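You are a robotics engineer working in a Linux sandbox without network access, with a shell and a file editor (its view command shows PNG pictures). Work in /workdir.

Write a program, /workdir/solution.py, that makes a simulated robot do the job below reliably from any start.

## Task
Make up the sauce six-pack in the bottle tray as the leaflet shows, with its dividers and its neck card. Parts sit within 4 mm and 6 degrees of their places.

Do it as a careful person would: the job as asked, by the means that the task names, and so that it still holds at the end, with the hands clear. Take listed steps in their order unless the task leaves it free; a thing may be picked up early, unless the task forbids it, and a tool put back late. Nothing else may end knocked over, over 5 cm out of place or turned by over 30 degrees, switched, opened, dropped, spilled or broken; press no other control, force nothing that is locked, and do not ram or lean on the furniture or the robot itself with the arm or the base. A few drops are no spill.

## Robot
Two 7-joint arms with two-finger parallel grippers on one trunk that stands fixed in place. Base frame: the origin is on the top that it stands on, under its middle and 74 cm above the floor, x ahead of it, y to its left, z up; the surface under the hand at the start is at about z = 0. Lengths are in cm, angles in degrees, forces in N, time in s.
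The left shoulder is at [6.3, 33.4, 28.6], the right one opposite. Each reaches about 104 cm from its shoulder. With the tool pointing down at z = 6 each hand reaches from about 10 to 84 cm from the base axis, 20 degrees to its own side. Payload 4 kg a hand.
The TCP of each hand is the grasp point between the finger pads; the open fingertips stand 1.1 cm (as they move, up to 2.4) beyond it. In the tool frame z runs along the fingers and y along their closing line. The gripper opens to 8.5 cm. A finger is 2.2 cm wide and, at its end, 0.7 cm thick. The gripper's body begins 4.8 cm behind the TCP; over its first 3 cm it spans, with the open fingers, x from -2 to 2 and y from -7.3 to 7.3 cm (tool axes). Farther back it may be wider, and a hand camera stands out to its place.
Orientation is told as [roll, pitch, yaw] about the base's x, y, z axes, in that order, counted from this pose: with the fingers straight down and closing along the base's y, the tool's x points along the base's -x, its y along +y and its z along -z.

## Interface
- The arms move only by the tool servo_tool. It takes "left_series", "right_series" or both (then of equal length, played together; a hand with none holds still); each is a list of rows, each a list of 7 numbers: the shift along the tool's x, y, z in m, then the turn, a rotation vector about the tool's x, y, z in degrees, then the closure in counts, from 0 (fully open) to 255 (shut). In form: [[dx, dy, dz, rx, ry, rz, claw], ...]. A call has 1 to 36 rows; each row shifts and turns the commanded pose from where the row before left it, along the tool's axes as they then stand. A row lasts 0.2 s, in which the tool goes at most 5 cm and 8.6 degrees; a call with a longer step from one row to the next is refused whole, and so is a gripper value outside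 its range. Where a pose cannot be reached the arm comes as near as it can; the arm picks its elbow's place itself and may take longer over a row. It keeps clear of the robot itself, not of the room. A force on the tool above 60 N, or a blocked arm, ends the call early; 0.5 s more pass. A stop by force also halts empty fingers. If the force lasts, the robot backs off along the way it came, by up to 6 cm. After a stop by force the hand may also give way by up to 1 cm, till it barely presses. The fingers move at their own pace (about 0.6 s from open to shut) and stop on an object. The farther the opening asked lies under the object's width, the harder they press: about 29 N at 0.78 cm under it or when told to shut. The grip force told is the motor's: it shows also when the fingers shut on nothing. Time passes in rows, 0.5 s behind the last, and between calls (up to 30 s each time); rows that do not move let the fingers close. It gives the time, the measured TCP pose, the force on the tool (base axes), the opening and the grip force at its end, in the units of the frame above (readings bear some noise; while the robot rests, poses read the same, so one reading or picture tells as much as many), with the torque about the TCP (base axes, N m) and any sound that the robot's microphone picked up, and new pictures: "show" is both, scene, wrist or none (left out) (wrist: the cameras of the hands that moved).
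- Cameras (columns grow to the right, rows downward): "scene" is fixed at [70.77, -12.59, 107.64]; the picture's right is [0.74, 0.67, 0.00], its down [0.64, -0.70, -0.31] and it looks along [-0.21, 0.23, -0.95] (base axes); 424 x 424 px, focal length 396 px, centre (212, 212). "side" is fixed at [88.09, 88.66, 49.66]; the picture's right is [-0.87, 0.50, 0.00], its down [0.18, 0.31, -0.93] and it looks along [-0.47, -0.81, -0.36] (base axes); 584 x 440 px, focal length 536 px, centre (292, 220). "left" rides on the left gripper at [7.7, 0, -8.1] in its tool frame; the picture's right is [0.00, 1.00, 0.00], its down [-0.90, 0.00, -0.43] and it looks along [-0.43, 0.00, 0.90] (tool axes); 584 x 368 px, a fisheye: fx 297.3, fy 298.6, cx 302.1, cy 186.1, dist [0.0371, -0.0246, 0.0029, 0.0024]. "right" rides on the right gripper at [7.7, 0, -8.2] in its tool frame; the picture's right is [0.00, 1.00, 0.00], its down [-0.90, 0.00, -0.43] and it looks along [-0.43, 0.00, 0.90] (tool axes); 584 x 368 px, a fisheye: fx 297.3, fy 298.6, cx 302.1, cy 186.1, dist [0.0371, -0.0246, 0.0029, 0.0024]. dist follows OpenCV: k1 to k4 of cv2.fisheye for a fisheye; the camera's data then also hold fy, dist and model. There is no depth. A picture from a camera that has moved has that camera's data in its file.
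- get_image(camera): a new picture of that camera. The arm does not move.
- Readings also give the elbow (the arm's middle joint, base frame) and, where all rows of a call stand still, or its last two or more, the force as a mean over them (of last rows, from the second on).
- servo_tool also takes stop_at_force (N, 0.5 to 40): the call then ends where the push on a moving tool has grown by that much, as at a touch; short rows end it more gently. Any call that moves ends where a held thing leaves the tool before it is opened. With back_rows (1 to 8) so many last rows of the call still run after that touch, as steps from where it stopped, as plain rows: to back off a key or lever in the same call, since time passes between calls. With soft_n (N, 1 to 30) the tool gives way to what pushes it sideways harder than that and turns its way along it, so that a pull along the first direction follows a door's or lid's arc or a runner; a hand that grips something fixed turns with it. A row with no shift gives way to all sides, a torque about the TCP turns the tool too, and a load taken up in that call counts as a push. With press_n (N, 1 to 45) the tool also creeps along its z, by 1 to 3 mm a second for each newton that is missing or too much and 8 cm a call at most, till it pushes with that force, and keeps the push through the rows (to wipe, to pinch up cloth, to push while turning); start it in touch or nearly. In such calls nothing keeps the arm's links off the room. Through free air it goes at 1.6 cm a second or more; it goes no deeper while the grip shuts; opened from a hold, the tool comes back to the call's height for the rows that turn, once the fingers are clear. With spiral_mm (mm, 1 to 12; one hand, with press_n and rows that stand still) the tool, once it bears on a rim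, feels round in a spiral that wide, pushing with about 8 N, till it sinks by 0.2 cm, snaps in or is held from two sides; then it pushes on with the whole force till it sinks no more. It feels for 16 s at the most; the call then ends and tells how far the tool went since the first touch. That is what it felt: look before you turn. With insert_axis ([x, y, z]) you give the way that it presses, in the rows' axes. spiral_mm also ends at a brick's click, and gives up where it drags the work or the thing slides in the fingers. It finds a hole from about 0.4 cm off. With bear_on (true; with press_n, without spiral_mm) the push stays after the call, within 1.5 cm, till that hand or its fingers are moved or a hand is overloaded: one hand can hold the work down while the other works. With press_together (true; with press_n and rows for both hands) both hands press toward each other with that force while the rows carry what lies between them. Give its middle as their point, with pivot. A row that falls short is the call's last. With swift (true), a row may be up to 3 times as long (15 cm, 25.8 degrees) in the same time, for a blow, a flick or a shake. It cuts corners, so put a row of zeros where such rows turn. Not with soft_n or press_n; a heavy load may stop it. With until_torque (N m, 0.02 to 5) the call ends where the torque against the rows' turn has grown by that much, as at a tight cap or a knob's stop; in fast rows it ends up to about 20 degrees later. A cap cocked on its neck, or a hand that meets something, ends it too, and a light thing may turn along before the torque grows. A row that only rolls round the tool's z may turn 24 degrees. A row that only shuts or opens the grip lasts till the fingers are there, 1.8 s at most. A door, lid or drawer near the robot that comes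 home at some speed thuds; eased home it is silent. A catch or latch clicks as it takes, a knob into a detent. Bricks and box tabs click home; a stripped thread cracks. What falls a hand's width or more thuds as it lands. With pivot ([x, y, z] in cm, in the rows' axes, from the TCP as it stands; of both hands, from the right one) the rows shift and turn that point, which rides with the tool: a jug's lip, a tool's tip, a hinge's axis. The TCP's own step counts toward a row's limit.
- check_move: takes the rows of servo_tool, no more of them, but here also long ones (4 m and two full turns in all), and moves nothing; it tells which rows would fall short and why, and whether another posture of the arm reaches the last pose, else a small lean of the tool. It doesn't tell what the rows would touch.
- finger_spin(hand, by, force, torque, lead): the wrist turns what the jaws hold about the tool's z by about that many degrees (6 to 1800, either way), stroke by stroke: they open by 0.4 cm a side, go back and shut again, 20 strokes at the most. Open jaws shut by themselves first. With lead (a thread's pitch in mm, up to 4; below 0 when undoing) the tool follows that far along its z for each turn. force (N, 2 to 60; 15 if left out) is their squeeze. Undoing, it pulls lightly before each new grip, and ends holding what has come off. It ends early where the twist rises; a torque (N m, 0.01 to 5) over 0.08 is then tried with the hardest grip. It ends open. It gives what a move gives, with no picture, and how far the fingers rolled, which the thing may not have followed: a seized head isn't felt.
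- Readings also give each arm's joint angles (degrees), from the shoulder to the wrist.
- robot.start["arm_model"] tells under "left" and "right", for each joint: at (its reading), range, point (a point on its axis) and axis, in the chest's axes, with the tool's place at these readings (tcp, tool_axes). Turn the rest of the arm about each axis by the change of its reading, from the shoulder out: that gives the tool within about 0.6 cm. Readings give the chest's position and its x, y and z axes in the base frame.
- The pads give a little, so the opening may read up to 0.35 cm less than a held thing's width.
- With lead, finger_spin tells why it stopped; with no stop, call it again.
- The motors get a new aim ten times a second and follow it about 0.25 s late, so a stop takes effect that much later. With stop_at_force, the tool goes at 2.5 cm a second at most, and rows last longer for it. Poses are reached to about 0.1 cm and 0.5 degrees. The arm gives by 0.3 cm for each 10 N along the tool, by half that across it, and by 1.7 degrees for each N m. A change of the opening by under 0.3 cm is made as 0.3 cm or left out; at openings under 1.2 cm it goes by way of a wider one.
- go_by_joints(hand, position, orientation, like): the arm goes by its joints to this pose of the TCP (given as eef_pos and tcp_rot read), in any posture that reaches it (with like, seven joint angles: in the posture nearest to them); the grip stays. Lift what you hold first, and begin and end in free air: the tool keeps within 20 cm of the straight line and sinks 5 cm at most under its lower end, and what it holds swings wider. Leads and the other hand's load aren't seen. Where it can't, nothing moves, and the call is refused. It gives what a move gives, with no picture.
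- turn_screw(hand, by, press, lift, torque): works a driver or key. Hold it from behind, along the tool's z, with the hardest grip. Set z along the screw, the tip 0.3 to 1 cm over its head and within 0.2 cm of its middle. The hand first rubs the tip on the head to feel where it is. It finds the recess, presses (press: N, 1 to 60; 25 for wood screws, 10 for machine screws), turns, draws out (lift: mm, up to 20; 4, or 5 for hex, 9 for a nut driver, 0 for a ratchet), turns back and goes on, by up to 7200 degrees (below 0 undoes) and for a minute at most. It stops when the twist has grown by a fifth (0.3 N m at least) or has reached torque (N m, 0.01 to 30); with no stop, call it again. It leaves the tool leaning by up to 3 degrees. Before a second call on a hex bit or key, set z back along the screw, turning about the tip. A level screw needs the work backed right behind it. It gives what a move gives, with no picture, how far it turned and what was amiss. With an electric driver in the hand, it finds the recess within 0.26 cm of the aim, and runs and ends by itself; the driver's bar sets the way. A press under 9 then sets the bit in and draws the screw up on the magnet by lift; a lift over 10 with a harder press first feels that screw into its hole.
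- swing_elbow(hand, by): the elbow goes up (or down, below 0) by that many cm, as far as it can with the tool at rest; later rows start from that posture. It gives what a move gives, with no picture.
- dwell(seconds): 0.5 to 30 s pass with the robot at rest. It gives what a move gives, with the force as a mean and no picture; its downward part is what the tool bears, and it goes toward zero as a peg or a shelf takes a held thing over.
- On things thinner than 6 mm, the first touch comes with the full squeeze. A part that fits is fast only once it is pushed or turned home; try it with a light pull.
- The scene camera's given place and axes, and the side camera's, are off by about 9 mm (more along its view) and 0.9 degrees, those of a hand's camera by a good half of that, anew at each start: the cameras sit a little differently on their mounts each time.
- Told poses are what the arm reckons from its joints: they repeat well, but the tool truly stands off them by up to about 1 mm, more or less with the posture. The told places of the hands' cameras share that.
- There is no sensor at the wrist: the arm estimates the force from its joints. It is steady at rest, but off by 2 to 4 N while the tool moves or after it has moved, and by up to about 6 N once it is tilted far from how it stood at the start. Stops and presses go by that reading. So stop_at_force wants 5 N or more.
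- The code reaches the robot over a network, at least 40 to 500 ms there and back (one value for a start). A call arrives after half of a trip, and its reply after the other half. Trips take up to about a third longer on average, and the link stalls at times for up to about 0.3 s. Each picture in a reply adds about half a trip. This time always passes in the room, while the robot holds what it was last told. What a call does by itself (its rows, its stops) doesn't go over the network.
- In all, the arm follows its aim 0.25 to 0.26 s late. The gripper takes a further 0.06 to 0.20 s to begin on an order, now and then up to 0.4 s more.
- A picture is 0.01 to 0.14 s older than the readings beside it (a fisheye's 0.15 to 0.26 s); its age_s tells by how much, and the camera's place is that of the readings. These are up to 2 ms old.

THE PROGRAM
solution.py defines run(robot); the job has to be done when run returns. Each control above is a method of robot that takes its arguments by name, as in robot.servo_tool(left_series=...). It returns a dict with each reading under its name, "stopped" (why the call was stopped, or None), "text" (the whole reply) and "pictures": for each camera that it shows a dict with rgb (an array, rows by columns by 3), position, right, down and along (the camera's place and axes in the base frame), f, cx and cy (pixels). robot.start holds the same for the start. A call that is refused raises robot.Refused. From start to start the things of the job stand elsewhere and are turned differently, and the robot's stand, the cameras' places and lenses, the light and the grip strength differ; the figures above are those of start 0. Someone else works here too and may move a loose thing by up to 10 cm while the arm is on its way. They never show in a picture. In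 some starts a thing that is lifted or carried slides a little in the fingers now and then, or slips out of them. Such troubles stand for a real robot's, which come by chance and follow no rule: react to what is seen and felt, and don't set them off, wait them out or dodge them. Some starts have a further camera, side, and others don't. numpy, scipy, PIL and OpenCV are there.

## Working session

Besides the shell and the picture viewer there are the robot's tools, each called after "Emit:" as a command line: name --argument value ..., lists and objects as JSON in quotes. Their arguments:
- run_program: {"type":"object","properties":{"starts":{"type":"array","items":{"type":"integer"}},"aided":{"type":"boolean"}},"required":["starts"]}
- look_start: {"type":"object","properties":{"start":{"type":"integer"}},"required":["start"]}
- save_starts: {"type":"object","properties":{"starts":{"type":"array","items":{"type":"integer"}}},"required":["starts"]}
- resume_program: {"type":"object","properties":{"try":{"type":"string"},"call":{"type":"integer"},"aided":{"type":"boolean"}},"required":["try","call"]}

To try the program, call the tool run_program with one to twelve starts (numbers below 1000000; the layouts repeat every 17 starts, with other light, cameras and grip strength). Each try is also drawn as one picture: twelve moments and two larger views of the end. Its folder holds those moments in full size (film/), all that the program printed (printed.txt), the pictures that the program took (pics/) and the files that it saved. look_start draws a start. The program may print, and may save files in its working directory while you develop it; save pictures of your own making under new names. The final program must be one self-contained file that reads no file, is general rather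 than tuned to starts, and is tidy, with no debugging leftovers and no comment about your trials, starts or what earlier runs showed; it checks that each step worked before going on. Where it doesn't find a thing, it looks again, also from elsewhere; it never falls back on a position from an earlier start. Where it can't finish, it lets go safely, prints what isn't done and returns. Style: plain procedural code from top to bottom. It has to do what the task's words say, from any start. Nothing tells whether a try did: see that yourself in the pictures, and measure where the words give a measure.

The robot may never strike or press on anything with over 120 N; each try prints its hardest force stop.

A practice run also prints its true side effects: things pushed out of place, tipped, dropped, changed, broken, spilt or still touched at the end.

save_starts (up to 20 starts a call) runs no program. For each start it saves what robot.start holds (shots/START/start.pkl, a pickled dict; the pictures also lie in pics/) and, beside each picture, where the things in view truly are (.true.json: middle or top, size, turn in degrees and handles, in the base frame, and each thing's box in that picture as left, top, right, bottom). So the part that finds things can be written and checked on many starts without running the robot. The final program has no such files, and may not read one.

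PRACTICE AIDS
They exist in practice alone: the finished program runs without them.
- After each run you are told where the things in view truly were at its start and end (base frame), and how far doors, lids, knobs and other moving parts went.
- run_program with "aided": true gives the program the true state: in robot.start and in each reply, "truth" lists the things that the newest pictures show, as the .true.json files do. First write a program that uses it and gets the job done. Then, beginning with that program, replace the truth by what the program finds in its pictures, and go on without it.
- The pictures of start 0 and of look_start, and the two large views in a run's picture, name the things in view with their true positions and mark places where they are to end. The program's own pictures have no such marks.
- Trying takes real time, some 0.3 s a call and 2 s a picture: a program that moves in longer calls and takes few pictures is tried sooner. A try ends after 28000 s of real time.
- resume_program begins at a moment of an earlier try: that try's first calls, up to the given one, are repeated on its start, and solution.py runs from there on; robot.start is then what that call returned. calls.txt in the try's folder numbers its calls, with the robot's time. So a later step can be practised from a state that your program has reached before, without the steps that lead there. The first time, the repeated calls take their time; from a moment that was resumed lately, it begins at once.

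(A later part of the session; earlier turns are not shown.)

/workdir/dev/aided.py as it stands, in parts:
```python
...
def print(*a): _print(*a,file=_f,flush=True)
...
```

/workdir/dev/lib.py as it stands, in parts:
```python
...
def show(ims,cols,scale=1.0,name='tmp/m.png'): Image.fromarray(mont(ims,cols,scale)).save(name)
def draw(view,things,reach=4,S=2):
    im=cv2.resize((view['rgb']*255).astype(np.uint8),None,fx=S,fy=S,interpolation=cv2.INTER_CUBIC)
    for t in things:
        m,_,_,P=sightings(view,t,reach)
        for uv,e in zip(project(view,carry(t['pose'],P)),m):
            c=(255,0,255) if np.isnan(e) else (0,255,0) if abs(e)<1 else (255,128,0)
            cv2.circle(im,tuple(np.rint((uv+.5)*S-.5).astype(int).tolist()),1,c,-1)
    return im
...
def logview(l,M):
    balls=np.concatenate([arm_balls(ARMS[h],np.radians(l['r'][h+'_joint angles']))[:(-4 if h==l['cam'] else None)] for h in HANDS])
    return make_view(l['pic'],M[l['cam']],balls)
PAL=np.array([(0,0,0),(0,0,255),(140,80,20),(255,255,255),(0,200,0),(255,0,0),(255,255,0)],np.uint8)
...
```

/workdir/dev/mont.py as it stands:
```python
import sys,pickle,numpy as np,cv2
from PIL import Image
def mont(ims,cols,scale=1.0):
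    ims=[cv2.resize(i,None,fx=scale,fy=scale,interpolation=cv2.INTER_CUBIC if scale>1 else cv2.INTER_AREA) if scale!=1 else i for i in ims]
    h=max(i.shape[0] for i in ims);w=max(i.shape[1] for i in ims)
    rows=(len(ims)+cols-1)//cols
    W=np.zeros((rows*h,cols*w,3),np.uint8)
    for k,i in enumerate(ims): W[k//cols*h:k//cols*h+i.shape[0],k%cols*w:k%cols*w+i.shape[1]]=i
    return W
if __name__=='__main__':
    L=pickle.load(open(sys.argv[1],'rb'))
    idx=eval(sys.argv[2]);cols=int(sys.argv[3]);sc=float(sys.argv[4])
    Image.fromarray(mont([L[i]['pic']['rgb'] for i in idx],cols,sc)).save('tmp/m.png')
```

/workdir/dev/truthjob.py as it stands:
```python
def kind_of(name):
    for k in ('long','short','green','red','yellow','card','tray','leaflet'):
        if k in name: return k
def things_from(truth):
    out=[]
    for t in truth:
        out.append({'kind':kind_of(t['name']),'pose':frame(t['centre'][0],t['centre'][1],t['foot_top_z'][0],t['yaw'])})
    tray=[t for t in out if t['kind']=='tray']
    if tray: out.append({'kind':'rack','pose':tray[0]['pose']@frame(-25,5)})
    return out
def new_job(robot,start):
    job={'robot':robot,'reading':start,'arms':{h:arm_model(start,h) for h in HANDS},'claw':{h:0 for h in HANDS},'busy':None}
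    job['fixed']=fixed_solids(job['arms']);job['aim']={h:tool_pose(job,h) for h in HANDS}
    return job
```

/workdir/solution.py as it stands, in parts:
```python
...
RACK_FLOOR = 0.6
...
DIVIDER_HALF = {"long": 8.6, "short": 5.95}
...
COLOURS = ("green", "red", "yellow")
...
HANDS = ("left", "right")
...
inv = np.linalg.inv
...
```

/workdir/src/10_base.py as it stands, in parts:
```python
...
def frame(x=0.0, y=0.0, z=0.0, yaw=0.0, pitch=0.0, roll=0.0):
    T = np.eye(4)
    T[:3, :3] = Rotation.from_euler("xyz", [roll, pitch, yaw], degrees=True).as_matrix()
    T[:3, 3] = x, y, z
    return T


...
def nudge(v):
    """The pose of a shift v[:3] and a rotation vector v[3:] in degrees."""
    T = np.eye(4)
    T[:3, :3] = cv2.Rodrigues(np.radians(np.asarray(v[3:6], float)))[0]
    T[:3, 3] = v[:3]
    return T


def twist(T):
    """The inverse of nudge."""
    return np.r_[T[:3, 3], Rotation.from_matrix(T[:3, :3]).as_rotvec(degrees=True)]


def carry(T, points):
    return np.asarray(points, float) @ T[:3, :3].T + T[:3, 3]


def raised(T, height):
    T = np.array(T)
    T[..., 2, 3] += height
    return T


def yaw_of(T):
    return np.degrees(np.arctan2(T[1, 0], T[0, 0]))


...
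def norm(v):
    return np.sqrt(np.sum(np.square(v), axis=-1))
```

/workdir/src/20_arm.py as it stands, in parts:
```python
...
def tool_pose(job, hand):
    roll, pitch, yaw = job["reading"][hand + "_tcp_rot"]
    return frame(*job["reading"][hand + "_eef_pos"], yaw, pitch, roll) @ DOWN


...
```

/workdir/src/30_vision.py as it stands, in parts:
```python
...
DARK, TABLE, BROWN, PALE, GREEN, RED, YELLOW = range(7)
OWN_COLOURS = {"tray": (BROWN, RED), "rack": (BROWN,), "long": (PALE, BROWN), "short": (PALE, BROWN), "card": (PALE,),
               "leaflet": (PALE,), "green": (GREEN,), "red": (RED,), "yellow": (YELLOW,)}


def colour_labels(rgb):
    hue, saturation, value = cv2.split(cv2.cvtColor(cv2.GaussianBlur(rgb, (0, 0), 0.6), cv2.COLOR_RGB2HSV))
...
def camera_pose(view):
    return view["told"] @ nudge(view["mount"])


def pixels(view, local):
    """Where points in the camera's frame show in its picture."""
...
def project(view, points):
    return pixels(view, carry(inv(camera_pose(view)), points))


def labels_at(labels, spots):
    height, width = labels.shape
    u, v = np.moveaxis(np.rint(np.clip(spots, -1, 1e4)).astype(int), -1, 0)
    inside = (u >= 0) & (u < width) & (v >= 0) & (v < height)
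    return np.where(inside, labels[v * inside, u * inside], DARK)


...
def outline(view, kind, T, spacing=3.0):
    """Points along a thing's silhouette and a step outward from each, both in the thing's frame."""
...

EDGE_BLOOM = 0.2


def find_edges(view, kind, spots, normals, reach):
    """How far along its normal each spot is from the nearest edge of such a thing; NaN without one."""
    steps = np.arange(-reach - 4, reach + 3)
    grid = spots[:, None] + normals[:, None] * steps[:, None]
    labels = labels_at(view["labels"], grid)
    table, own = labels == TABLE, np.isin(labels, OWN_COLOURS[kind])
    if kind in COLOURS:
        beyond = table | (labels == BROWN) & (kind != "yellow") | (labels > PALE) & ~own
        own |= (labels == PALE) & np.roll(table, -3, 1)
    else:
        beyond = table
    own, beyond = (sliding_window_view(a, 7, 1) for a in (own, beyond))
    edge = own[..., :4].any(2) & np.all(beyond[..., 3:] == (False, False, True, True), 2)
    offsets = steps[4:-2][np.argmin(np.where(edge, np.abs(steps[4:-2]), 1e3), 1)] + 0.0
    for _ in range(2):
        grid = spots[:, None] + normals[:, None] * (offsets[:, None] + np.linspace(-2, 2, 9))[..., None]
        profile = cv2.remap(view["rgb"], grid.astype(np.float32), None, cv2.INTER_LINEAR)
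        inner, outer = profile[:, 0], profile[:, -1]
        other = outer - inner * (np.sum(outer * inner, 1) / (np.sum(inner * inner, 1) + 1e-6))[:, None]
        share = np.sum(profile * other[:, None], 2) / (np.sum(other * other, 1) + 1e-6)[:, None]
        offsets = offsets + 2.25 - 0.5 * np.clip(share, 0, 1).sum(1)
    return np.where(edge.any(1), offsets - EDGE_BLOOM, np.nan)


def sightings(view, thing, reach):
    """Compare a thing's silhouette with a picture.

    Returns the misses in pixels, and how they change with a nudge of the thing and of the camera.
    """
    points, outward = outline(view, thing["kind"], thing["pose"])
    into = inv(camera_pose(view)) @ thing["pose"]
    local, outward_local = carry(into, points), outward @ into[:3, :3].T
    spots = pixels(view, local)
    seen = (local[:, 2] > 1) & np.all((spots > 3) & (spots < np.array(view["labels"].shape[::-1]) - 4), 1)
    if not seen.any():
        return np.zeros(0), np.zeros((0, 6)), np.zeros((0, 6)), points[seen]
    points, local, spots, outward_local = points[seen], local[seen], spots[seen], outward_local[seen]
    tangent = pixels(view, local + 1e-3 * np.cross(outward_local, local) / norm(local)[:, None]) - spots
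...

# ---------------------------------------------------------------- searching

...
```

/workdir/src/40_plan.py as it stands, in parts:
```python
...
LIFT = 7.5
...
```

View /workdir/tmp/m.png

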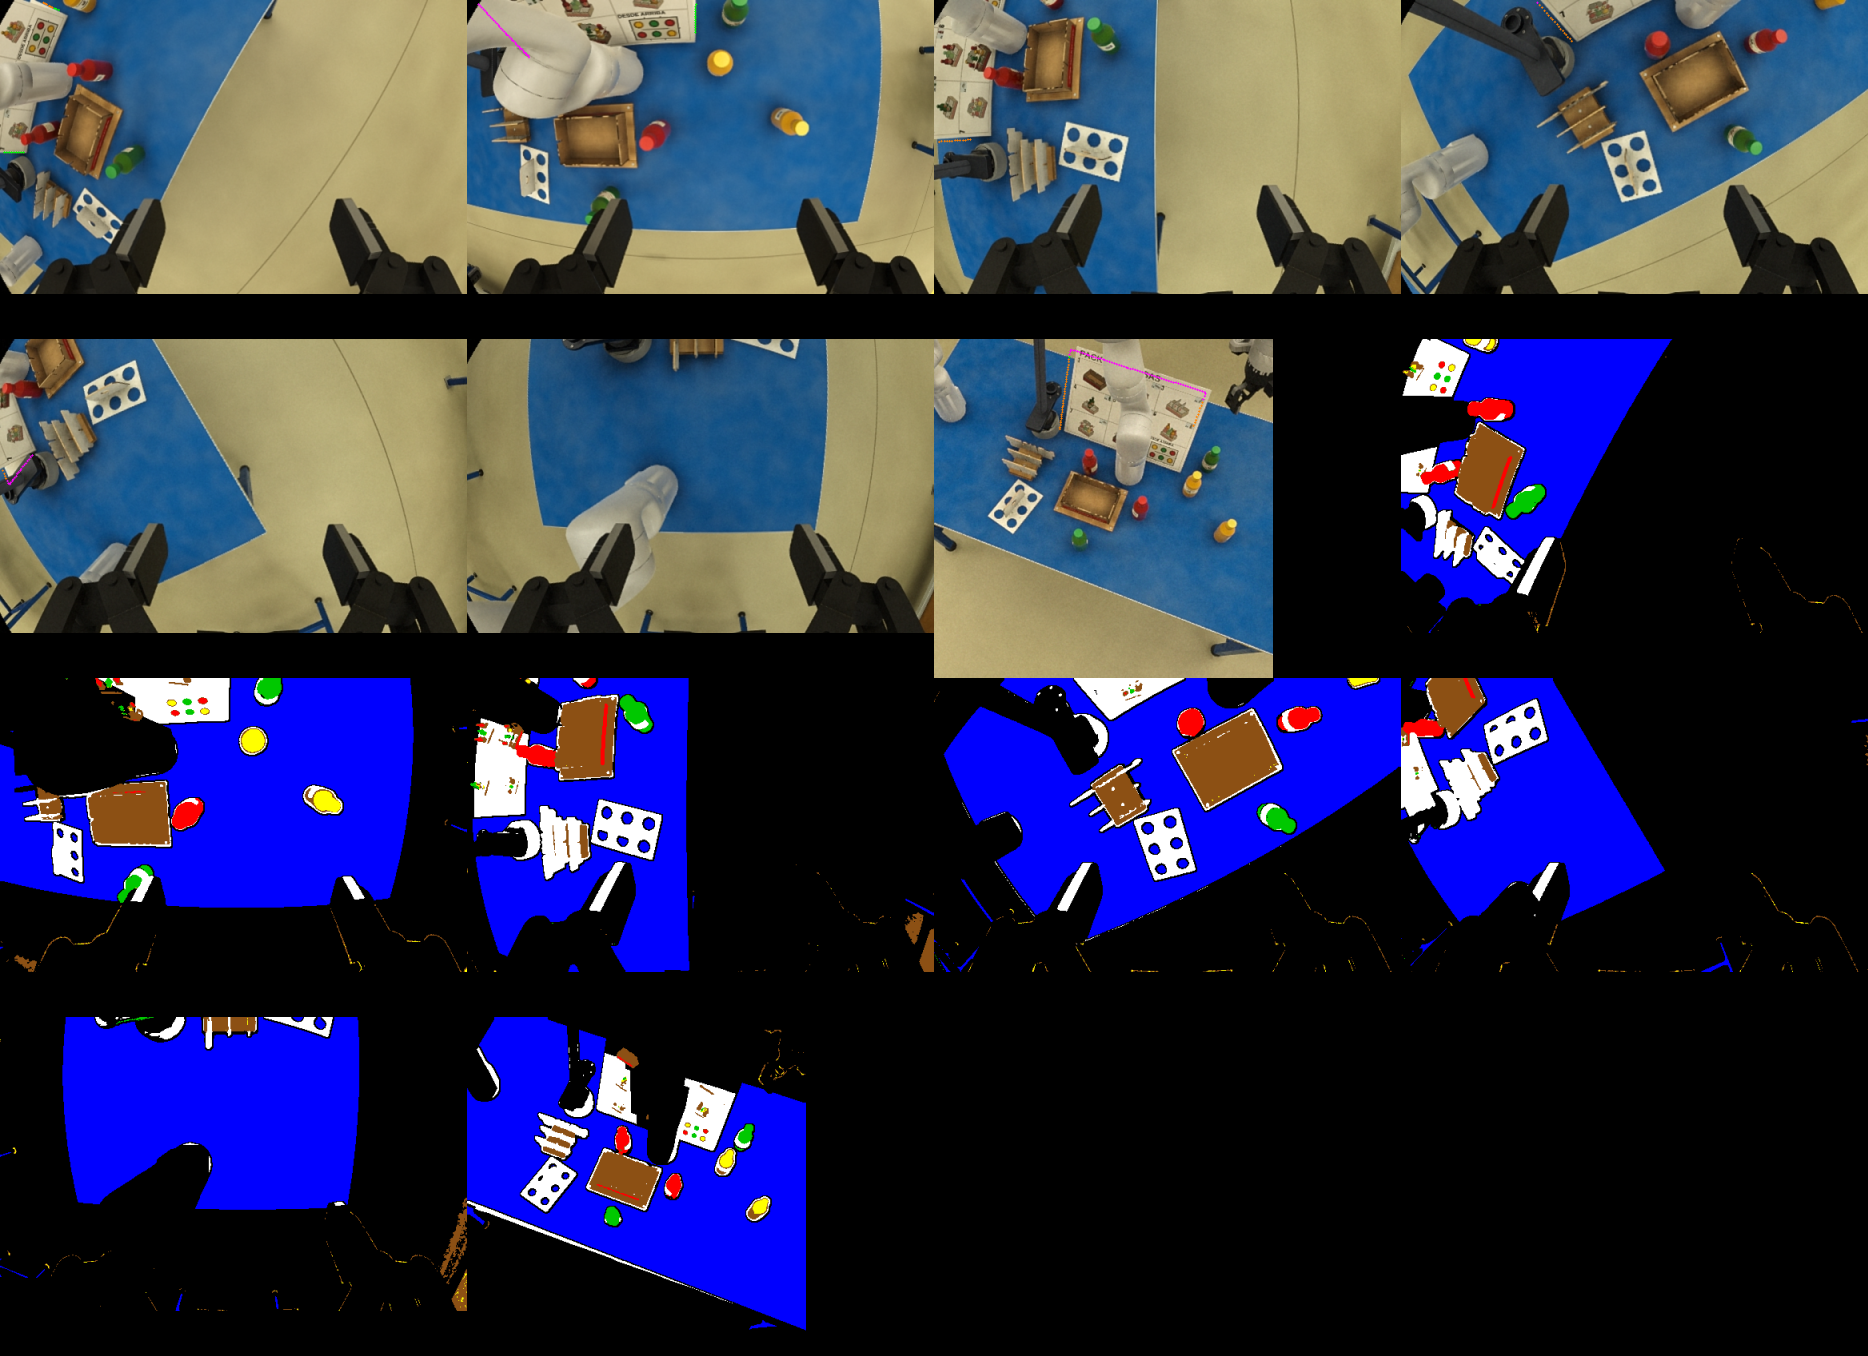

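```bash
cd /workdir && python3 - <<'E'
s=open('src/30_vision.py').read()
a=s.index("EDGE_BLOOM = 0.2")
b=s.index("# ---------------------------------------------------------------- searching")
s=s[:a]+'''EDGE_BLOOM = 0.2


def find_edges(view, kind, spots, normals, reach):
    """How far along its normal each spot is from the nearest edge of such a thing, in pixels.

    It is infinite where bare table shows that the edge is missing, and NaN where the picture doesn't tell.
    """
    steps = np.arange(-reach - 4, reach + 3)
    labels = labels_at(view["labels"], spots[:, None] + normals[:, None] * steps[:, None])
    table, own = labels == TABLE, np.isin(labels, OWN_COLOURS[kind])
    beyond = np.isin(labels, BACKGROUNDS.get(kind, (TABLE,)))
    if kind in COLOURS:
        own |= (labels == PALE) & np.roll(table, -3, 1)
    own, beyond = (sliding_window_view(a, 7, 1) for a in (own, beyond))
    edge = (own[..., :4].sum(2) > (kind == "card") * 3) & np.all(beyond[..., 3:] == (False, False, True, True), 2)
    offsets = steps[4:-2][np.argmin(np.where(edge, np.abs(steps[4:-2]), 1e3), 1)] + 0.0
    for _ in range(2):
        grid = spots[:, None] + normals[:, None] * (offsets[:, None] + np.linspace(-2, 2, 9))[..., None]
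        profile = cv2.remap(view["rgb"], grid.astype(np.float32), None, cv2.INTER_LINEAR)
        inner, outer = profile[:, 0], profile[:, -1]
        other = outer - inner * (np.sum(outer * inner, 1) / (np.sum(inner * inner, 1) + 1e-6))[:, None]
        share = np.sum(profile * other[:, None], 2) / (np.sum(other * other, 1) + 1e-6)[:, None]
        offsets = offsets + 2.25 - 0.5 * np.clip(share, 0, 1).sum(1)
    return np.where(edge.any(1), offsets - EDGE_BLOOM, np.where(table[:, reach + 2], np.inf, np.nan))


def sightings(view, thing, reach):
    """Compare a thing's silhouette with a picture.

    Returns the misses in pixels, and how they change with a nudge of the thing and of the camera.
    """
    points, outward = outline(view, thing["kind"], thing["pose"])
    into = inv(camera_pose(view)) @ thing["pose"]
    local, outward_local = carry(into, points), outward @ into[:3, :3].T
    spots = pixels(view, local)
    seen = (local[:, 2] > 1) & np.all((spots > 3) & (spots < np.array(view["labels"].shape[::-1]) - 4), 1)
    if not seen.any():
        return np.zeros(0), np.zeros((0, 6)), np.zeros((0, 6)), points[seen]
    points, local, spots, outward_local = points[seen], local[seen], spots[seen], outward_local[seen]
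    tangent = pixels(view, local + 1e-3 * np.cross(outward_local, local) / norm(local)[:, None]) - spots
    normals = tangent[:, ::-1] * (1, -1) / (norm(tangent)[:, None] + 1e-12)
    gain = np.sum((pixels(view, local + 1e-3 * outward_local) - spots) * normals, 1) / 1e-3
    misses = find_edges(view, thing["kind"], spots, normals * np.sign(gain)[:, None], reach)
    pull = outward_local * np.abs(gain)[:, None]
    own_pull = pull @ into[:3, :3]
    return (misses, np.c_[own_pull, np.radians(np.cross(points, own_pull))],
            -np.c_[pull, np.radians(np.cross(local, pull))], points)


def doubt(*spreads, about=np.eye(4)):
    """The ways in which a pose may be off: shifts and turns of the frame about, as nudges of the thing."""
    return np.array([twist(about @ nudge(1e-3 * row) @ inv(about)) * 1e3 for row in np.diag(spreads)]).T


MOUNT_DOUBT = np.array([0.5, 0.5, 1.0, 0.6, 0.6, 0.6])
POSTURE_DOUBT = doubt(0.04, 0.04, 0.04, 0.05, 0.05, 0.05)
ON_TABLE = doubt(2, 2, 0, 0, 0, 10)


def fit(views, things, doubts, reaches=(8, 4, 2), mounts=()):
    """Nudge things, and the given camera mounts, until the silhouettes lie on the pictures' edges."""
    state = np.concatenate([np.zeros(6 * len(things)), *[m / MOUNT_DOUBT for m in mounts], np.zeros(6 * len(views))])
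    blocks = np.arange(len(state)).reshape(-1, 6)
    poses = [thing["pose"] for thing in things]
    for reach in reaches:
        rows, misses = [], []
        for (v, view), (t, thing) in itertools.product(enumerate(views), enumerate(things)):
            miss, by_thing, by_camera, _ = sightings(view, thing, reach)
            row = np.zeros((len(miss), len(state)))
            row[:, blocks[t]], row[:, blocks[v - len(views)]] = by_thing @ doubts[t], by_camera @ POSTURE_DOUBT
            for m, mount in enumerate(mounts):
                if mount is view["mount"]:
                    row[:, blocks[len(things) + m]] = by_camera * MOUNT_DOUBT
            rows.append(row[np.isfinite(miss)])
            misses.append(miss[np.isfinite(miss)])
        rows, misses = np.concatenate(rows), np.concatenate(misses)
        state[6 * (len(things) + len(mounts)):] = 0
        left = misses
        for scale in np.array([2, 1, 0.6, 0.4, 0.4]) * reach:
            weighted = rows.T / (1 + (left / scale) ** 2) ** 2 / (0.5 + 0.2 * reach) ** 2
            step = np.linalg.solve(weighted @ rows + np.eye(len(state)), weighted @ misses - state)
            left = misses - rows @ step
        state += step
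        for t, thing in enumerate(things):
            thing["pose"] = poses[t] @ nudge(doubts[t] @ state[blocks[t]])
        for m, mount in enumerate(mounts):
            mount[:] = state[blocks[len(things) + m]] * MOUNT_DOUBT


def agreement(views, thing):
    """How many points of a thing's outline lie on edges, and their share of those that can be judged."""
    misses = np.concatenate([sightings(view, thing, 8)[0] for view in views])
    count = np.sum(np.abs(misses) < 1.8)
    return count, count / (np.sum(~np.isnan(misses)) + 3)


'''+s[b:]
s=s.replace('''"red": (RED,), "yellow": (YELLOW,)}
''','''"red": (RED,), "yellow": (YELLOW,)}
BACKGROUNDS = {"card": (TABLE, BROWN, GREEN, RED, YELLOW), "green": (TABLE, BROWN, RED, YELLOW),
               "red": (TABLE, BROWN, GREEN, YELLOW), "yellow": (TABLE, BROWN, GREEN, RED)}
''')
open('src/30_vision.py','w').write(s)
E
cat >> dev/lib.py <<'E'
def calibrated(L):
    first=[l['tag'] for l in L].index('grip')
    ls=L[:first]+[l for l in L[first:] if l['tag']=='tray']
    M={c:np.zeros(6) for c in('left','right','scene')}
    V=[logview(l,M) for l in ls]
    tray=[t for l in L for t in things_from(l['truth']) if t['kind']=='tray'][0];T0=tray['pose']
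    fit(V,[tray],[ON_TABLE],(14,8,4,2,2),list(M.values()))
    return M,tray,T0
def toolof(l):
    return tool_pose({'reading':l['r']},l['cam'])
E
cat > tmp/t6.py <<'E'
exec(open('dev/lib.py').read())
for d in sorted(glob.glob('runs/007*')):
    L=pickle.load(open(d+'/log.pkl','rb'))
    M,tray,T0=calibrated(L)
    print(d,'tray',twist(inv(T0)@tray['pose'])[[0,1,5]])
    for i,l in enumerate(L):
        if l['tag']!='pre': continue
        v=logview(l,M);kind=l['kind'];g=l['grip']
        P=raised(toolof(l),-LIFT)@inv(g)
        th={'kind':kind,'pose':frame(*P[:2,3],RACK_FLOOR*(kind in DIVIDER_HALF),yaw_of(P))};P0=th['pose']
        th['pose']=P0@frame(.4,-.4,0,2)
        fit([v],[th],[ON_TABLE],(16,8,4,2))
        a=agreement([v],th)
        # the same after the grip
        out=''
        for k in(1,3):
            if i+k>=len(L) or L[i+k]['tag'] not in('grip','above') or kind in DIVIDER_HALF: continue
            l2=L[i+k];v2=logview(l2,M);H0=toolof(l2)@inv(g);t2={'kind':kind,'pose':H0}
            ab=g@frame(z=1)
            fit([v2],[t2],[doubt(.3,.05,.4,.3,3,.3,about=ab)],(12,6,3,2))
            e=twist(inv(H0)@t2['pose']);a2=agreement([v2],t2)
            h={'card':3.2}.get(kind,6.45);c=carry(H0,[0,0,h])
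            tt=sorted([t for t in l2['truth'] if kind_of(t['name'])==kind],key=lambda t:norm(np.array(t['centre'])-c))[0]
            out+=' | %s x%5.2f y%5.2f z%5.2f p%4.1f n%d %.2f'%(l2['tag'],*e[[0,1,2,4]],*a2)
            if k==3: out+=' true %s %d'%(H0[:3,:3].T@(np.array(tt['centre'])-c),tt['tilt'])
        if d[-1] in'46' or a[1]<.7: print('  ',i,kind,l['cam'][0],twist(inv(P0)@th['pose'])[[0,1,5]],'%d %.2f'%a,out)
E
time python3 tmp/t6.py
```

```text
runs/007_start1 tray [0.2  0.   0.03]
   11 long l [-0.09 -0.61  5.41] 32 0.31 
runs/007_start10 tray [ 0.02 -0.02  0.03]
   23 short l [ 0.23 -0.54  6.71] 35 0.62 
   39 green r [ 0.43 -0.02 -0.69] 30 0.48  | grip x 0.49 y-0.11 z 0.45 p-5.0 n38 0.49 | above x 0.37 y-0.03 z 0.39 p-4.3 n33 0.58 true [-0.08  0.01 -0.03] 0
runs/007_start13 tray [-0.02 -0.11 -0.1 ]
   23 short l [ 0.72  0.09 -0.26] 14 0.64 
   35 green l [-0.08 -0.05  3.17] 49 0.58  | grip x 0.71 y 0.04 z 0.24 p-4.4 n65 0.66 | above x 0.85 y 0.04 z-0.00 p-4.0 n35 0.64 true [-0.03 -0.06 -0.01] 0
runs/007_start14 tray [0.01 0.12 0.1 ]
   11 long l [0.03 0.06 0.05] 60 0.94 
   21 short r [-0.04  0.03  0.37] 35 0.92 
   27 short r [0.43 0.03 0.1 ] 27 0.79 
   33 green r [-0.08  0.05  4.4 ] 62 0.66  | grip x-0.13 y 0.07 z 0.10 p-0.4 n62 0.51 | above x-0.15 y 0.05 z 0.24 p-1.3 n39 0.62 true [-0.06 -0.02  0.01] 0
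   39 green l [-0.07 -0.19 -0.98] 61 0.68  | grip x 0.01 y-0.08 z 0.06 p-0.8 n69 0.57 | above x-0.02 y-0.05 z 0.29 p-0.6 n44 0.65 true [ 0.08 -0.02 -0.04] 0
   45 red r [-0.11 -0.06  6.07] 74 0.85  | grip x-0.07 y-0.01 z 0.08 p-1.2 n86 0.69 | above x 0.08 y-0.04 z 0.06 p-1.2 n67 0.69 true [-0.06  0.03 -0.04] 0
   51 red r [ 0.02 -0.03  6.08] 85 0.90  | grip x 0.07 y 0.08 z-0.02 p 0.1 n106 0.87 | above x-0.03 y-0.05 z-0.07 p 1.5 n61 0.74 true [ 0.09 -0.01 -0.  ] 0
   57 yellow l [-0.06 -0.22  5.43] 78 0.95  | grip x-0.12 y-0.19 z 0.10 p-0.6 n89 0.63 | above x-0.16 y-0.05 z-0.02 p 0.7 n80 0.70 true [-0.02 -0.06 -0.02] 0
   63 yellow l [ 0.04 -0.05 -0.26] 75 0.86  | grip x 0.03 y 0.03 z 0.01 p-0.0 n110 0.72 | above x 0.33 y-0.02 z-0.26 p-0.2 n53 0.52 true [0.04 0.07 0.01] 1
   69 card l [ 0.08 -0.2   0.29] 432 0.99  | grip x 0.02 y-0.04 z-0.02 p 0.2 n428 0.93 | above x-0.02 y 0.03 z-0.05 p 0.3 n351 0.81 true [-0.07 -0.03 -0.09] 1
runs/007_start3 tray [-0.02 -0.06  0.04]
   43 green l [-0.14 -0.09  2.85] 58 0.67  | grip x 0.44 y-0.06 z 0.13 p-3.7 n49 0.51
   47 green l [-0.11 -0.1   4.24] 59 0.68  | grip x 0.55 y-0.05 z 0.16 p-4.0 n53 0.54 | above x 0.54 y-0.11 z 0.32 p-4.0 n31 0.58 true [ 0.06 -0.02  0.1 ] 0
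runs/007_start4 tray [-0.05  0.01  0.03]
   11 long l [-0.01  0.09  0.39] 39 0.93 
   17 short l [0.07 0.06 0.09] 34 0.92 
   23 short l [-0.02  0.13  0.19] 34 0.92 
   29 green l [-0.03 -0.12  4.78] 56 0.65  | grip x 0.69 y-0.13 z 0.25 p-4.4 n59 0.59 | above x 0.36 y 0.00 z-0.00 p-3.4 n44 0.71 true [-0.15 -0.02 -0.35] 1
   35 green l [ 0.06 -0.17  1.94] 62 0.72  | grip x 0.69 y-0.03 z 0.33 p-4.7 n50 0.57 | above x-0.08 y-0.06 z-0.13 p-0.7 n64 0.85 true [ 0.    0.02 -0.47] 0
   41 red l [0.07 0.07 2.51] 77 0.91  | grip x 0.01 y 0.10 z-0.05 p 0.6 n86 0.84 | above x 0.44 y-0.05 z 0.05 p-2.5 n48 0.67 true [-0.06  0.05 -0.04] 0
   47 red l [ 0.13 -0.03  4.47] 81 0.95  | grip x 0.02 y 0.01 z 0.04 p 0.2 n92 0.89
runs/007_start5 tray [-0.04 -0.07  0.1 ]
   23 short l [ 0.41 -0.6   6.44] 31 0.52 
   35 green l [-0.13  0.09 -6.35] 40 0.45  | grip x 0.08 y-0.05 z 0.01 p 0.3 n75 0.54 | above x 0.35 y-0.00 z 0.06 p-2.1 n49 0.64 true [-0.04  0.08  0.11] 0
runs/007_start6 tray [-0.04  0.11  0.13]
   11 long l [-0.01  0.04 -0.09] 70 0.91 
   17 short l [ 1.16 -0.44  7.17] 25 0.41 
   23 short l [-0.04  0.11  0.15] 44 0.94 
   29 green l [-0.24 -0.08  2.4 ] 55 0.66  | grip x 0.48 y 0.02 z 0.11 p-3.8 n46 0.57 | above x 0.51 y 0.04 z 0.06 p-4.0 n41 0.68 true [-0.07 -0.01 -0.03] 0
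   35 green l [-0.2  -0.17 -0.83] 59 0.73  | grip x 0.39 y-0.04 z 0.22 p-3.8 n59 0.63 | above x 0.65 y-0.02 z 0.05 p-3.7 n35 0.56 true [0.06 0.06 0.07] 0
   41 red l [-0.16  0.09  1.47] 62 0.90  | grip x-0.23 y-0.01 z 0.03 p 0.1 n71 0.79 | above x-0.19 y 0.08 z 0.20 p-0.5 n53 0.91 true [-0.08  0.02 -0.  ] 1
   47 red l [-0.3  -0.09  3.46] 97 0.94  | grip x-0.28 y-0.07 z 0.10 p-1.4 n106 0.81 | above x-0.41 y-0.05 z-0.33 p 1.0 n85 0.77 true [-0.18  0.04 -0.31] 1
   53 yellow l [-0.11 -0.05  0.86] 60 0.80  | grip x-0.30 y 0.03 z 0.18 p-0.4 n97 0.90 | above x-0.43 y-0.01 z-0.21 p 2.3 n50 0.57 true [-0.02 -0.03 -0.07] 0
   59 yellow l [-0.16 -0.08  4.22] 77 0.96  | grip x-0.32 y-0.07 z 0.22 p-0.9 n113 0.92 | above x 0.71 y-0.03 z 0.01 p-4.3 n59 0.58 true [0.01 0.04 0.05] 0
   65 card l [-0.23  0.02  0.38] 384 0.99  | grip x-0.21 y 0.01 z 0.10 p-0.0 n436 0.96 | above x-0.14 y 0.05 z 0.05 p-0.3 n379 0.85 true [-0.05 -0.03 -0.01] 0
runs/007_start7 tray [-0.12 -0.08  0.01]
   29 green l [ 0.06 -0.04  3.56] 68 0.69  | grip x 0.06 y-0.01 z 0.01 p-0.3 n60 0.54 | above x 0.01 y 0.04 z 0.02 p-0.4 n33 0.54 true [-0.02 -0.03  0.06] 0
   35 green l [ 0.2  -0.   -1.72] 43 0.56  | grip x 0.10 y 0.02 z-0.04 p 0.6 n88 0.70 | above x 0.71 y-0.01 z 0.04 p-4.6 n42 0.64 true [ 0.02  0.01 -0.03] 0
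runs/007_start8 tray [ 0.12 -0.02 -0.01]
   29 green r [0.16 0.13 0.6 ] 55 0.68  | grip x 0.83 y 0.09 z-0.05 p-3.7 n66 0.70 | above x 0.62 y 0.08 z-0.13 p-2.7 n36 0.55 true [-0.06  0.08 -0.04] 0
real	0m6.893s
user	0m8.611s
sys	0m0.394s
```

```bash
cd /workdir && cat > tmp/t7.py <<'E'
exec(open('dev/lib.py').read())
ims=[]
for d,idx in(('runs/007_start6',(29,30,32,62)),('runs/007_start4',(29,30,32,44))):
    L=pickle.load(open(d+'/log.pkl','rb'))
    M,tray,T0=calibrated(L)
    for i in idx:
        l=L[i];v=logview(l,M);g=l['grip']
        P=raised(toolof(l),-LIFT*(l['tag']=='pre'))@inv(g)
        im=draw(v,[{'kind':l['kind'],'pose':P}],6,3)
        ims.append(np.vstack([im[300:1000,690:1110],cv2.resize(PAL[v['labels']],None,fx=3,fy=3,interpolation=0)[300:1000,690:1110][::2,::1]]))
show(ims,4,0.95)
E
python3 tmp/t7.py
```

```text
(no output)
```

View /workdir/tmp/m.png

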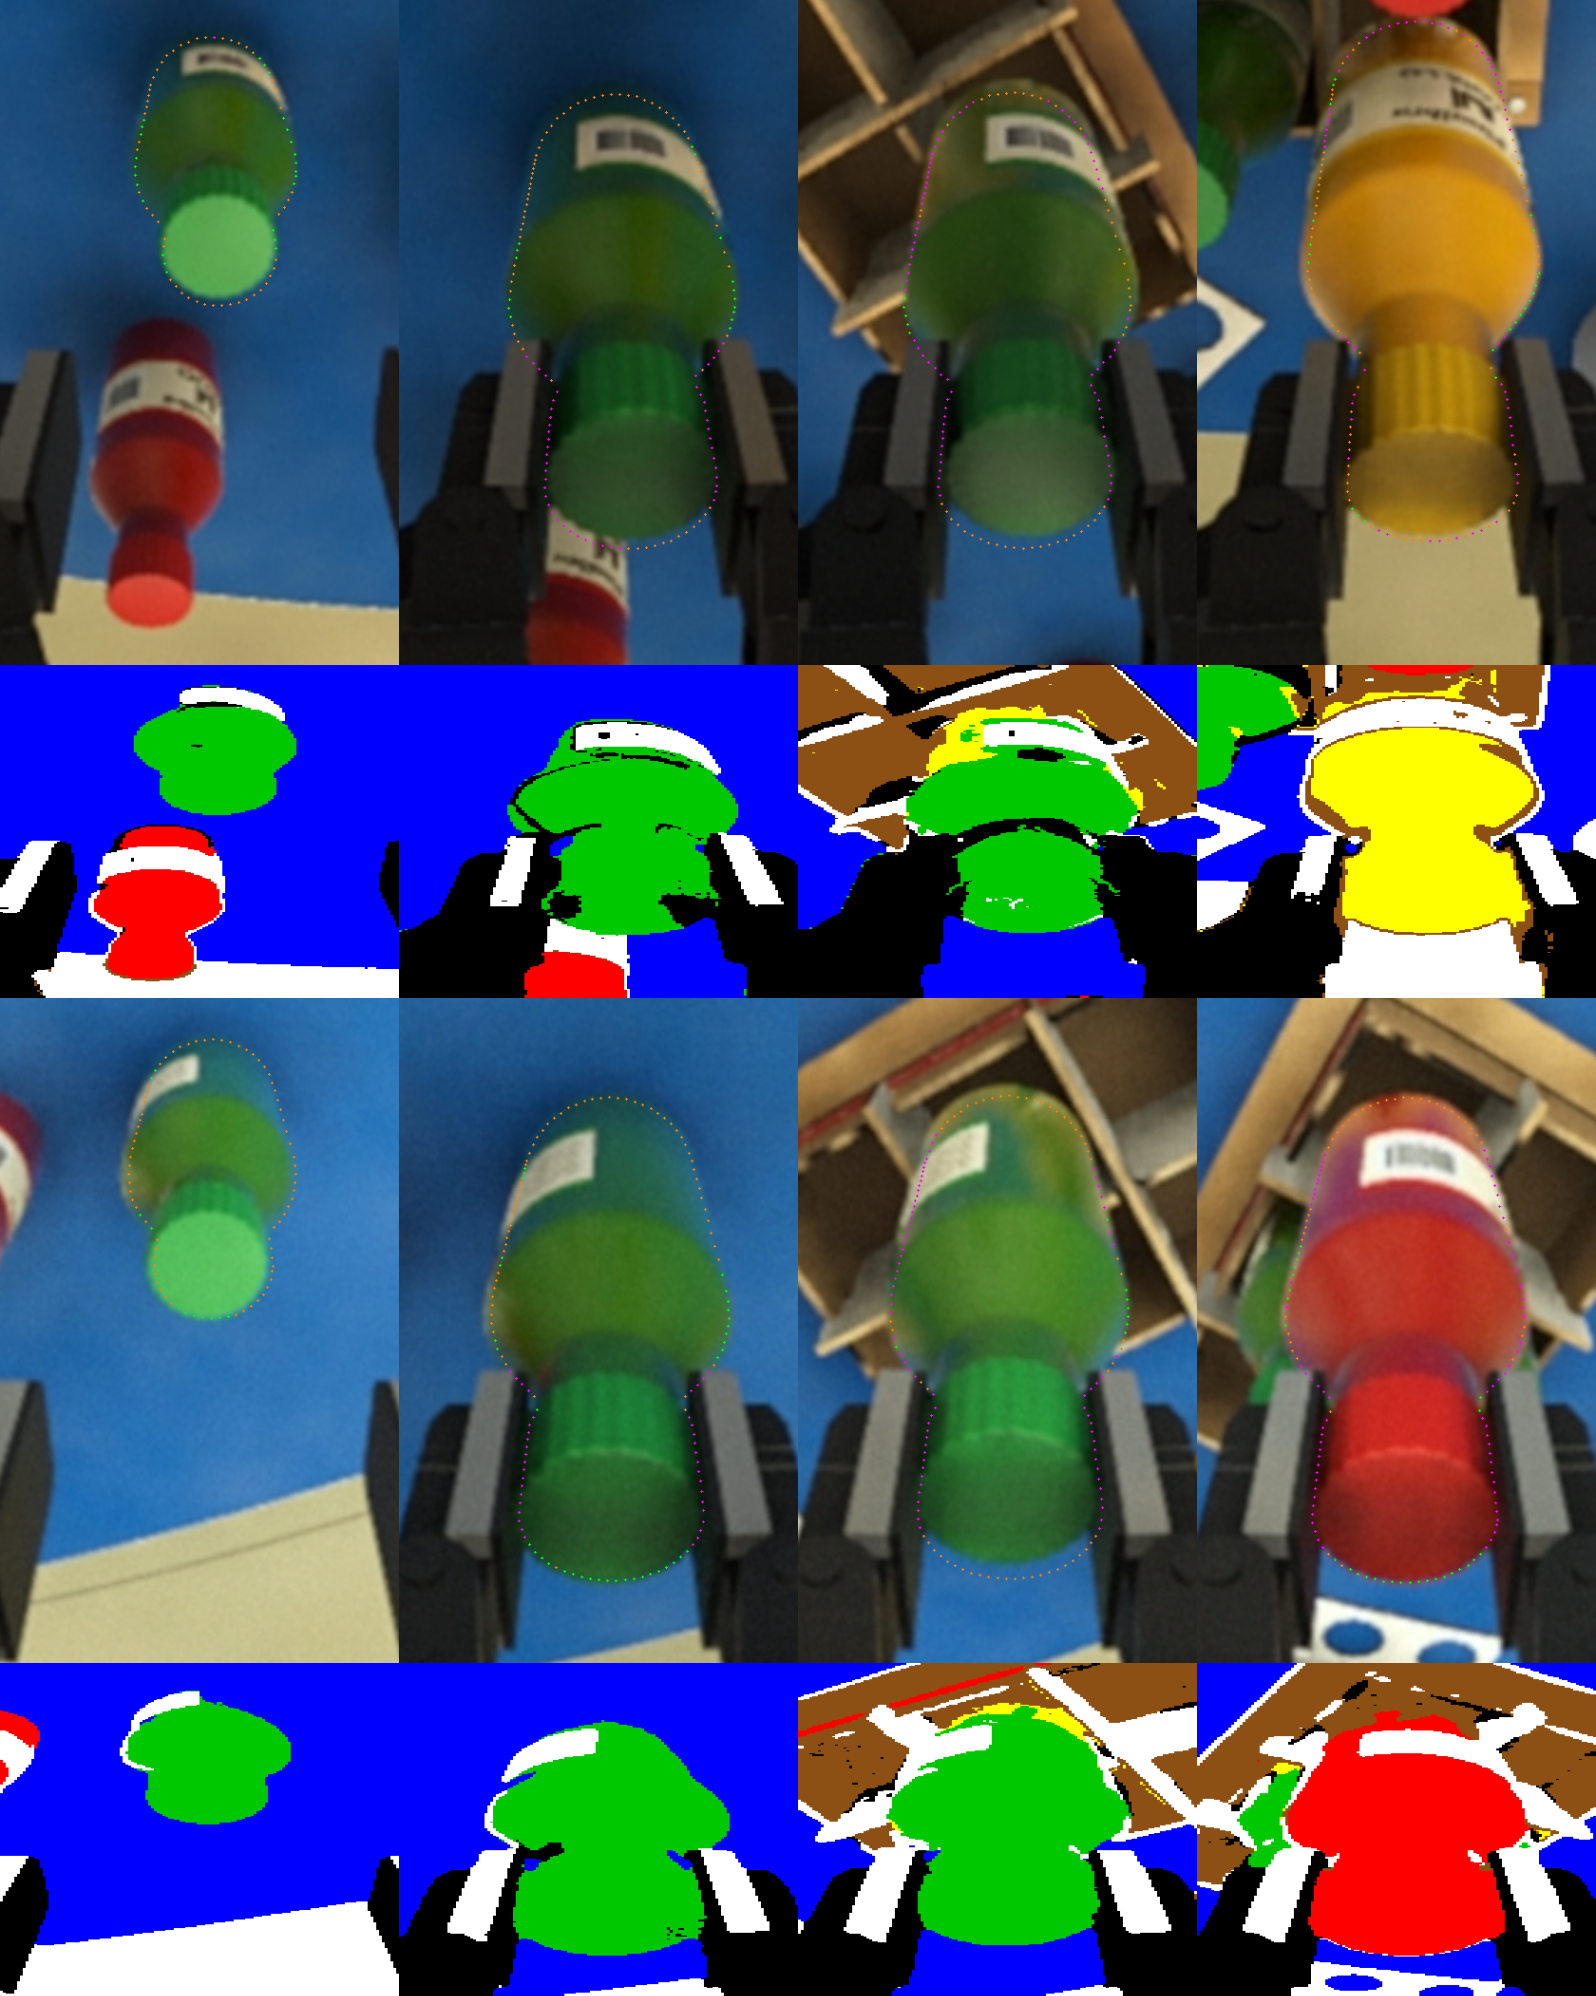

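```bash
cd /workdir && cat > tmp/t8.py <<'E'
exec(open('dev/lib.py').read())
def rect_tool(v,tool,z,xr,yr,ppc=60):
    y,x=np.meshgrid(np.arange(yr[0]*ppc,yr[1]*ppc)/ppc,np.arange(xr[1]*ppc,xr[0]*ppc,-1)/ppc)
    m=project(v,carry(tool,np.stack([x,y,0*x+z],-1))).astype(np.float32)
    return cv2.remap(v['rgb'],m,None,cv2.INTER_LINEAR)
ims=[]
for d in sorted(glob.glob('runs/007*')):
    L=pickle.load(open(d+'/log.pkl','rb'))
    M,tray,T0=calibrated(L)
    for h in HANDS:
        ls=[l for l in L if l['tag']=='tray' and l['cam']==h]
        if not ls: continue
        op=ls[0]['r'][h+'_opening']
        if op<8: continue
        ls=[l for l in L if l['tag'] in('tray','survey') and l['cam']==h]
        R=np.max([rect_tool(logview(l,M),toolof(l),1.1,(-.5,2),(-6,6)).max(2) for l in ls],0)
        dark=R<.36
        out=[]
        for s,sl in((-1,slice(0,360)),(1,slice(360,720))):
            cols=np.arange(720)[sl];D_=dark[:,sl]
            c=360+s*int(4.6*60);top=np.argmax(dark[:,c-5:c+5],0).mean()
            row=dark[int(top)+25,sl];inner=cols[row].max() if s<0 else cols[row].min()
            out+=[2-top/60,inner/60-6]
        print(d,h,np.array(out),M[h])
        ims.append((np.dstack([R]*3)*255).astype(np.uint8))
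show(ims,2)
E
python3 tmp/t8.py
```

```text
runs/007_start1 left [ 0.63 -4.35  0.75  4.47] [ 0.12 -0.39 -0.03  0.16  0.47  0.29]
runs/007_start10 left [ 0.75 -4.33  0.88  4.4 ] [-0.25 -0.84 -1.58  0.19  0.26  0.59]
runs/007_start10 right [ 0.69 -4.28  0.73  4.38] [ 0.05  0.17  0.14  0.04 -0.21 -0.38]
runs/007_start13 left [ 0.71 -4.37  0.69  4.35] [ 0.32  0.22 -0.31 -0.22 -0.13  0.48]
runs/007_start14 left [ 0.83 -4.37  0.79  4.35] [-0.33 -0.21  0.37  0.06 -0.04  0.06]
runs/007_start14 right [ 0.69 -4.23  0.81  4.35] [-0.11  0.34 -0.46 -0.1  -0.19 -0.28]
runs/007_start3 left [ 0.67 -4.47  0.69  4.42] [ 0.37 -0.03 -0.38 -0.15  0.21  0.09]
runs/007_start3 right [ 0.76 -4.25  0.89  4.33] [ 0.06 -0.03  0.24  0.04  0.12  0.5 ]
runs/007_start4 left [ 0.52 -4.38  0.64  4.47] [ 0.01 -0.25 -0.5   0.05 -0.1   0.07]
runs/007_start5 left [ 0.64 -4.37  0.72  4.43] [-0.29 -0.6   1.51  0.06  0.48  0.81]
runs/007_start5 right [ 0.64 -4.23  0.75  4.37] [ 0.18 -0.08  0.39  0.02  0.24 -0.08]
runs/007_start6 left [ 0.7  -4.35  0.66  4.33] [-0.45 -0.01 -1.27 -0.45  0.37  0.23]
runs/007_start7 left [ 0.73 -4.3   0.76  4.43] [ 0.48  0.32 -0.   -0.54 -0.54 -0.05]
runs/007_start7 right [ 0.72 -4.25  0.82  4.3 ] [ 0.    0.18 -0.41  0.04  0.21  0.  ]
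runs/007_start8 left [ 0.53 -4.42  0.56  4.45] [-0.17 -0.28 -0.21  0.15 -0.02  0.2 ]
runs/007_start8 right [ 0.75 -4.35  0.75  4.42] [ 0.44 -0.14 -1.19 -0.48 -0.16  0.22]
```

View /workdir/tmp/m.png

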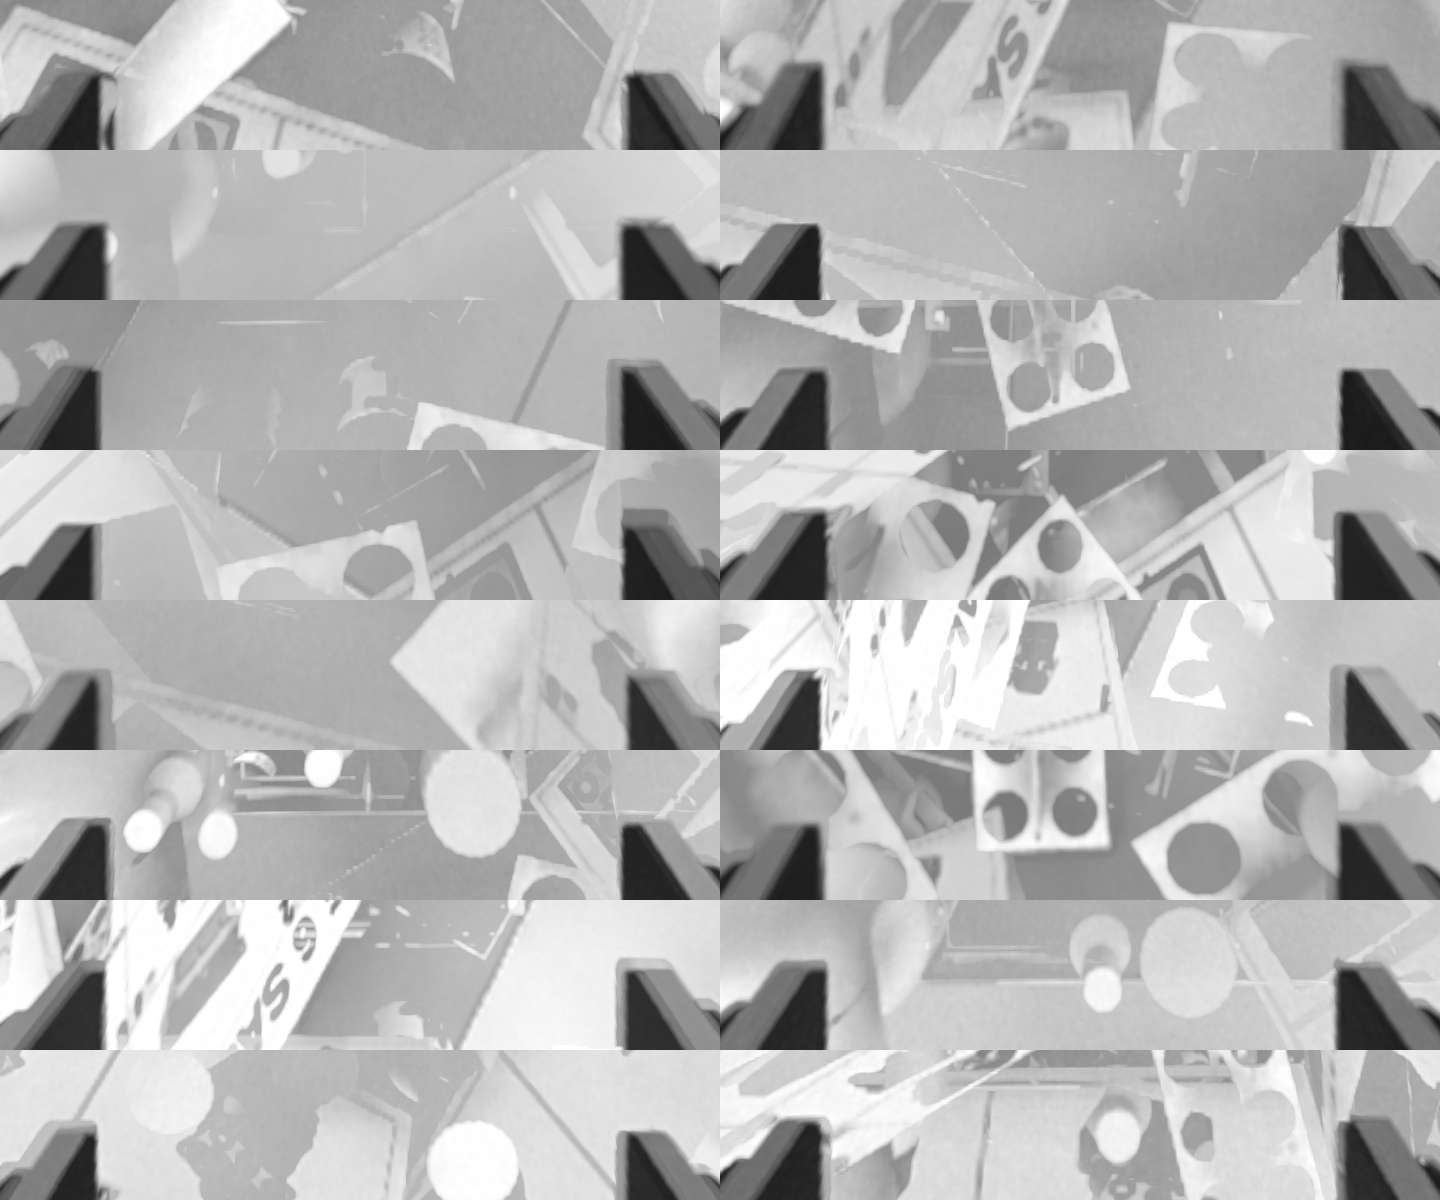

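```bash
cd /workdir && cat > tmp/t7.py <<'E'
exec(open('dev/lib.py').read())
ims=[]
for d in('runs/007_start6','runs/007_start7','runs/007_start13','runs/007_start8'):
    L=pickle.load(open(d+'/log.pkl','rb'))
    M,tray,T0=calibrated(L)
    A=[l for l in L if l['tag']=='after']
    for l in (A[1],A[2],A[-1]):
        v=logview(l,M)
        ims.append(np.hstack([l['pic']['rgb'][:300,150:480],PAL[v['labels']][:300,150:480]]))
show(ims,3,0.95)
E
python3 tmp/t7.py
```

```text
(no output)
```

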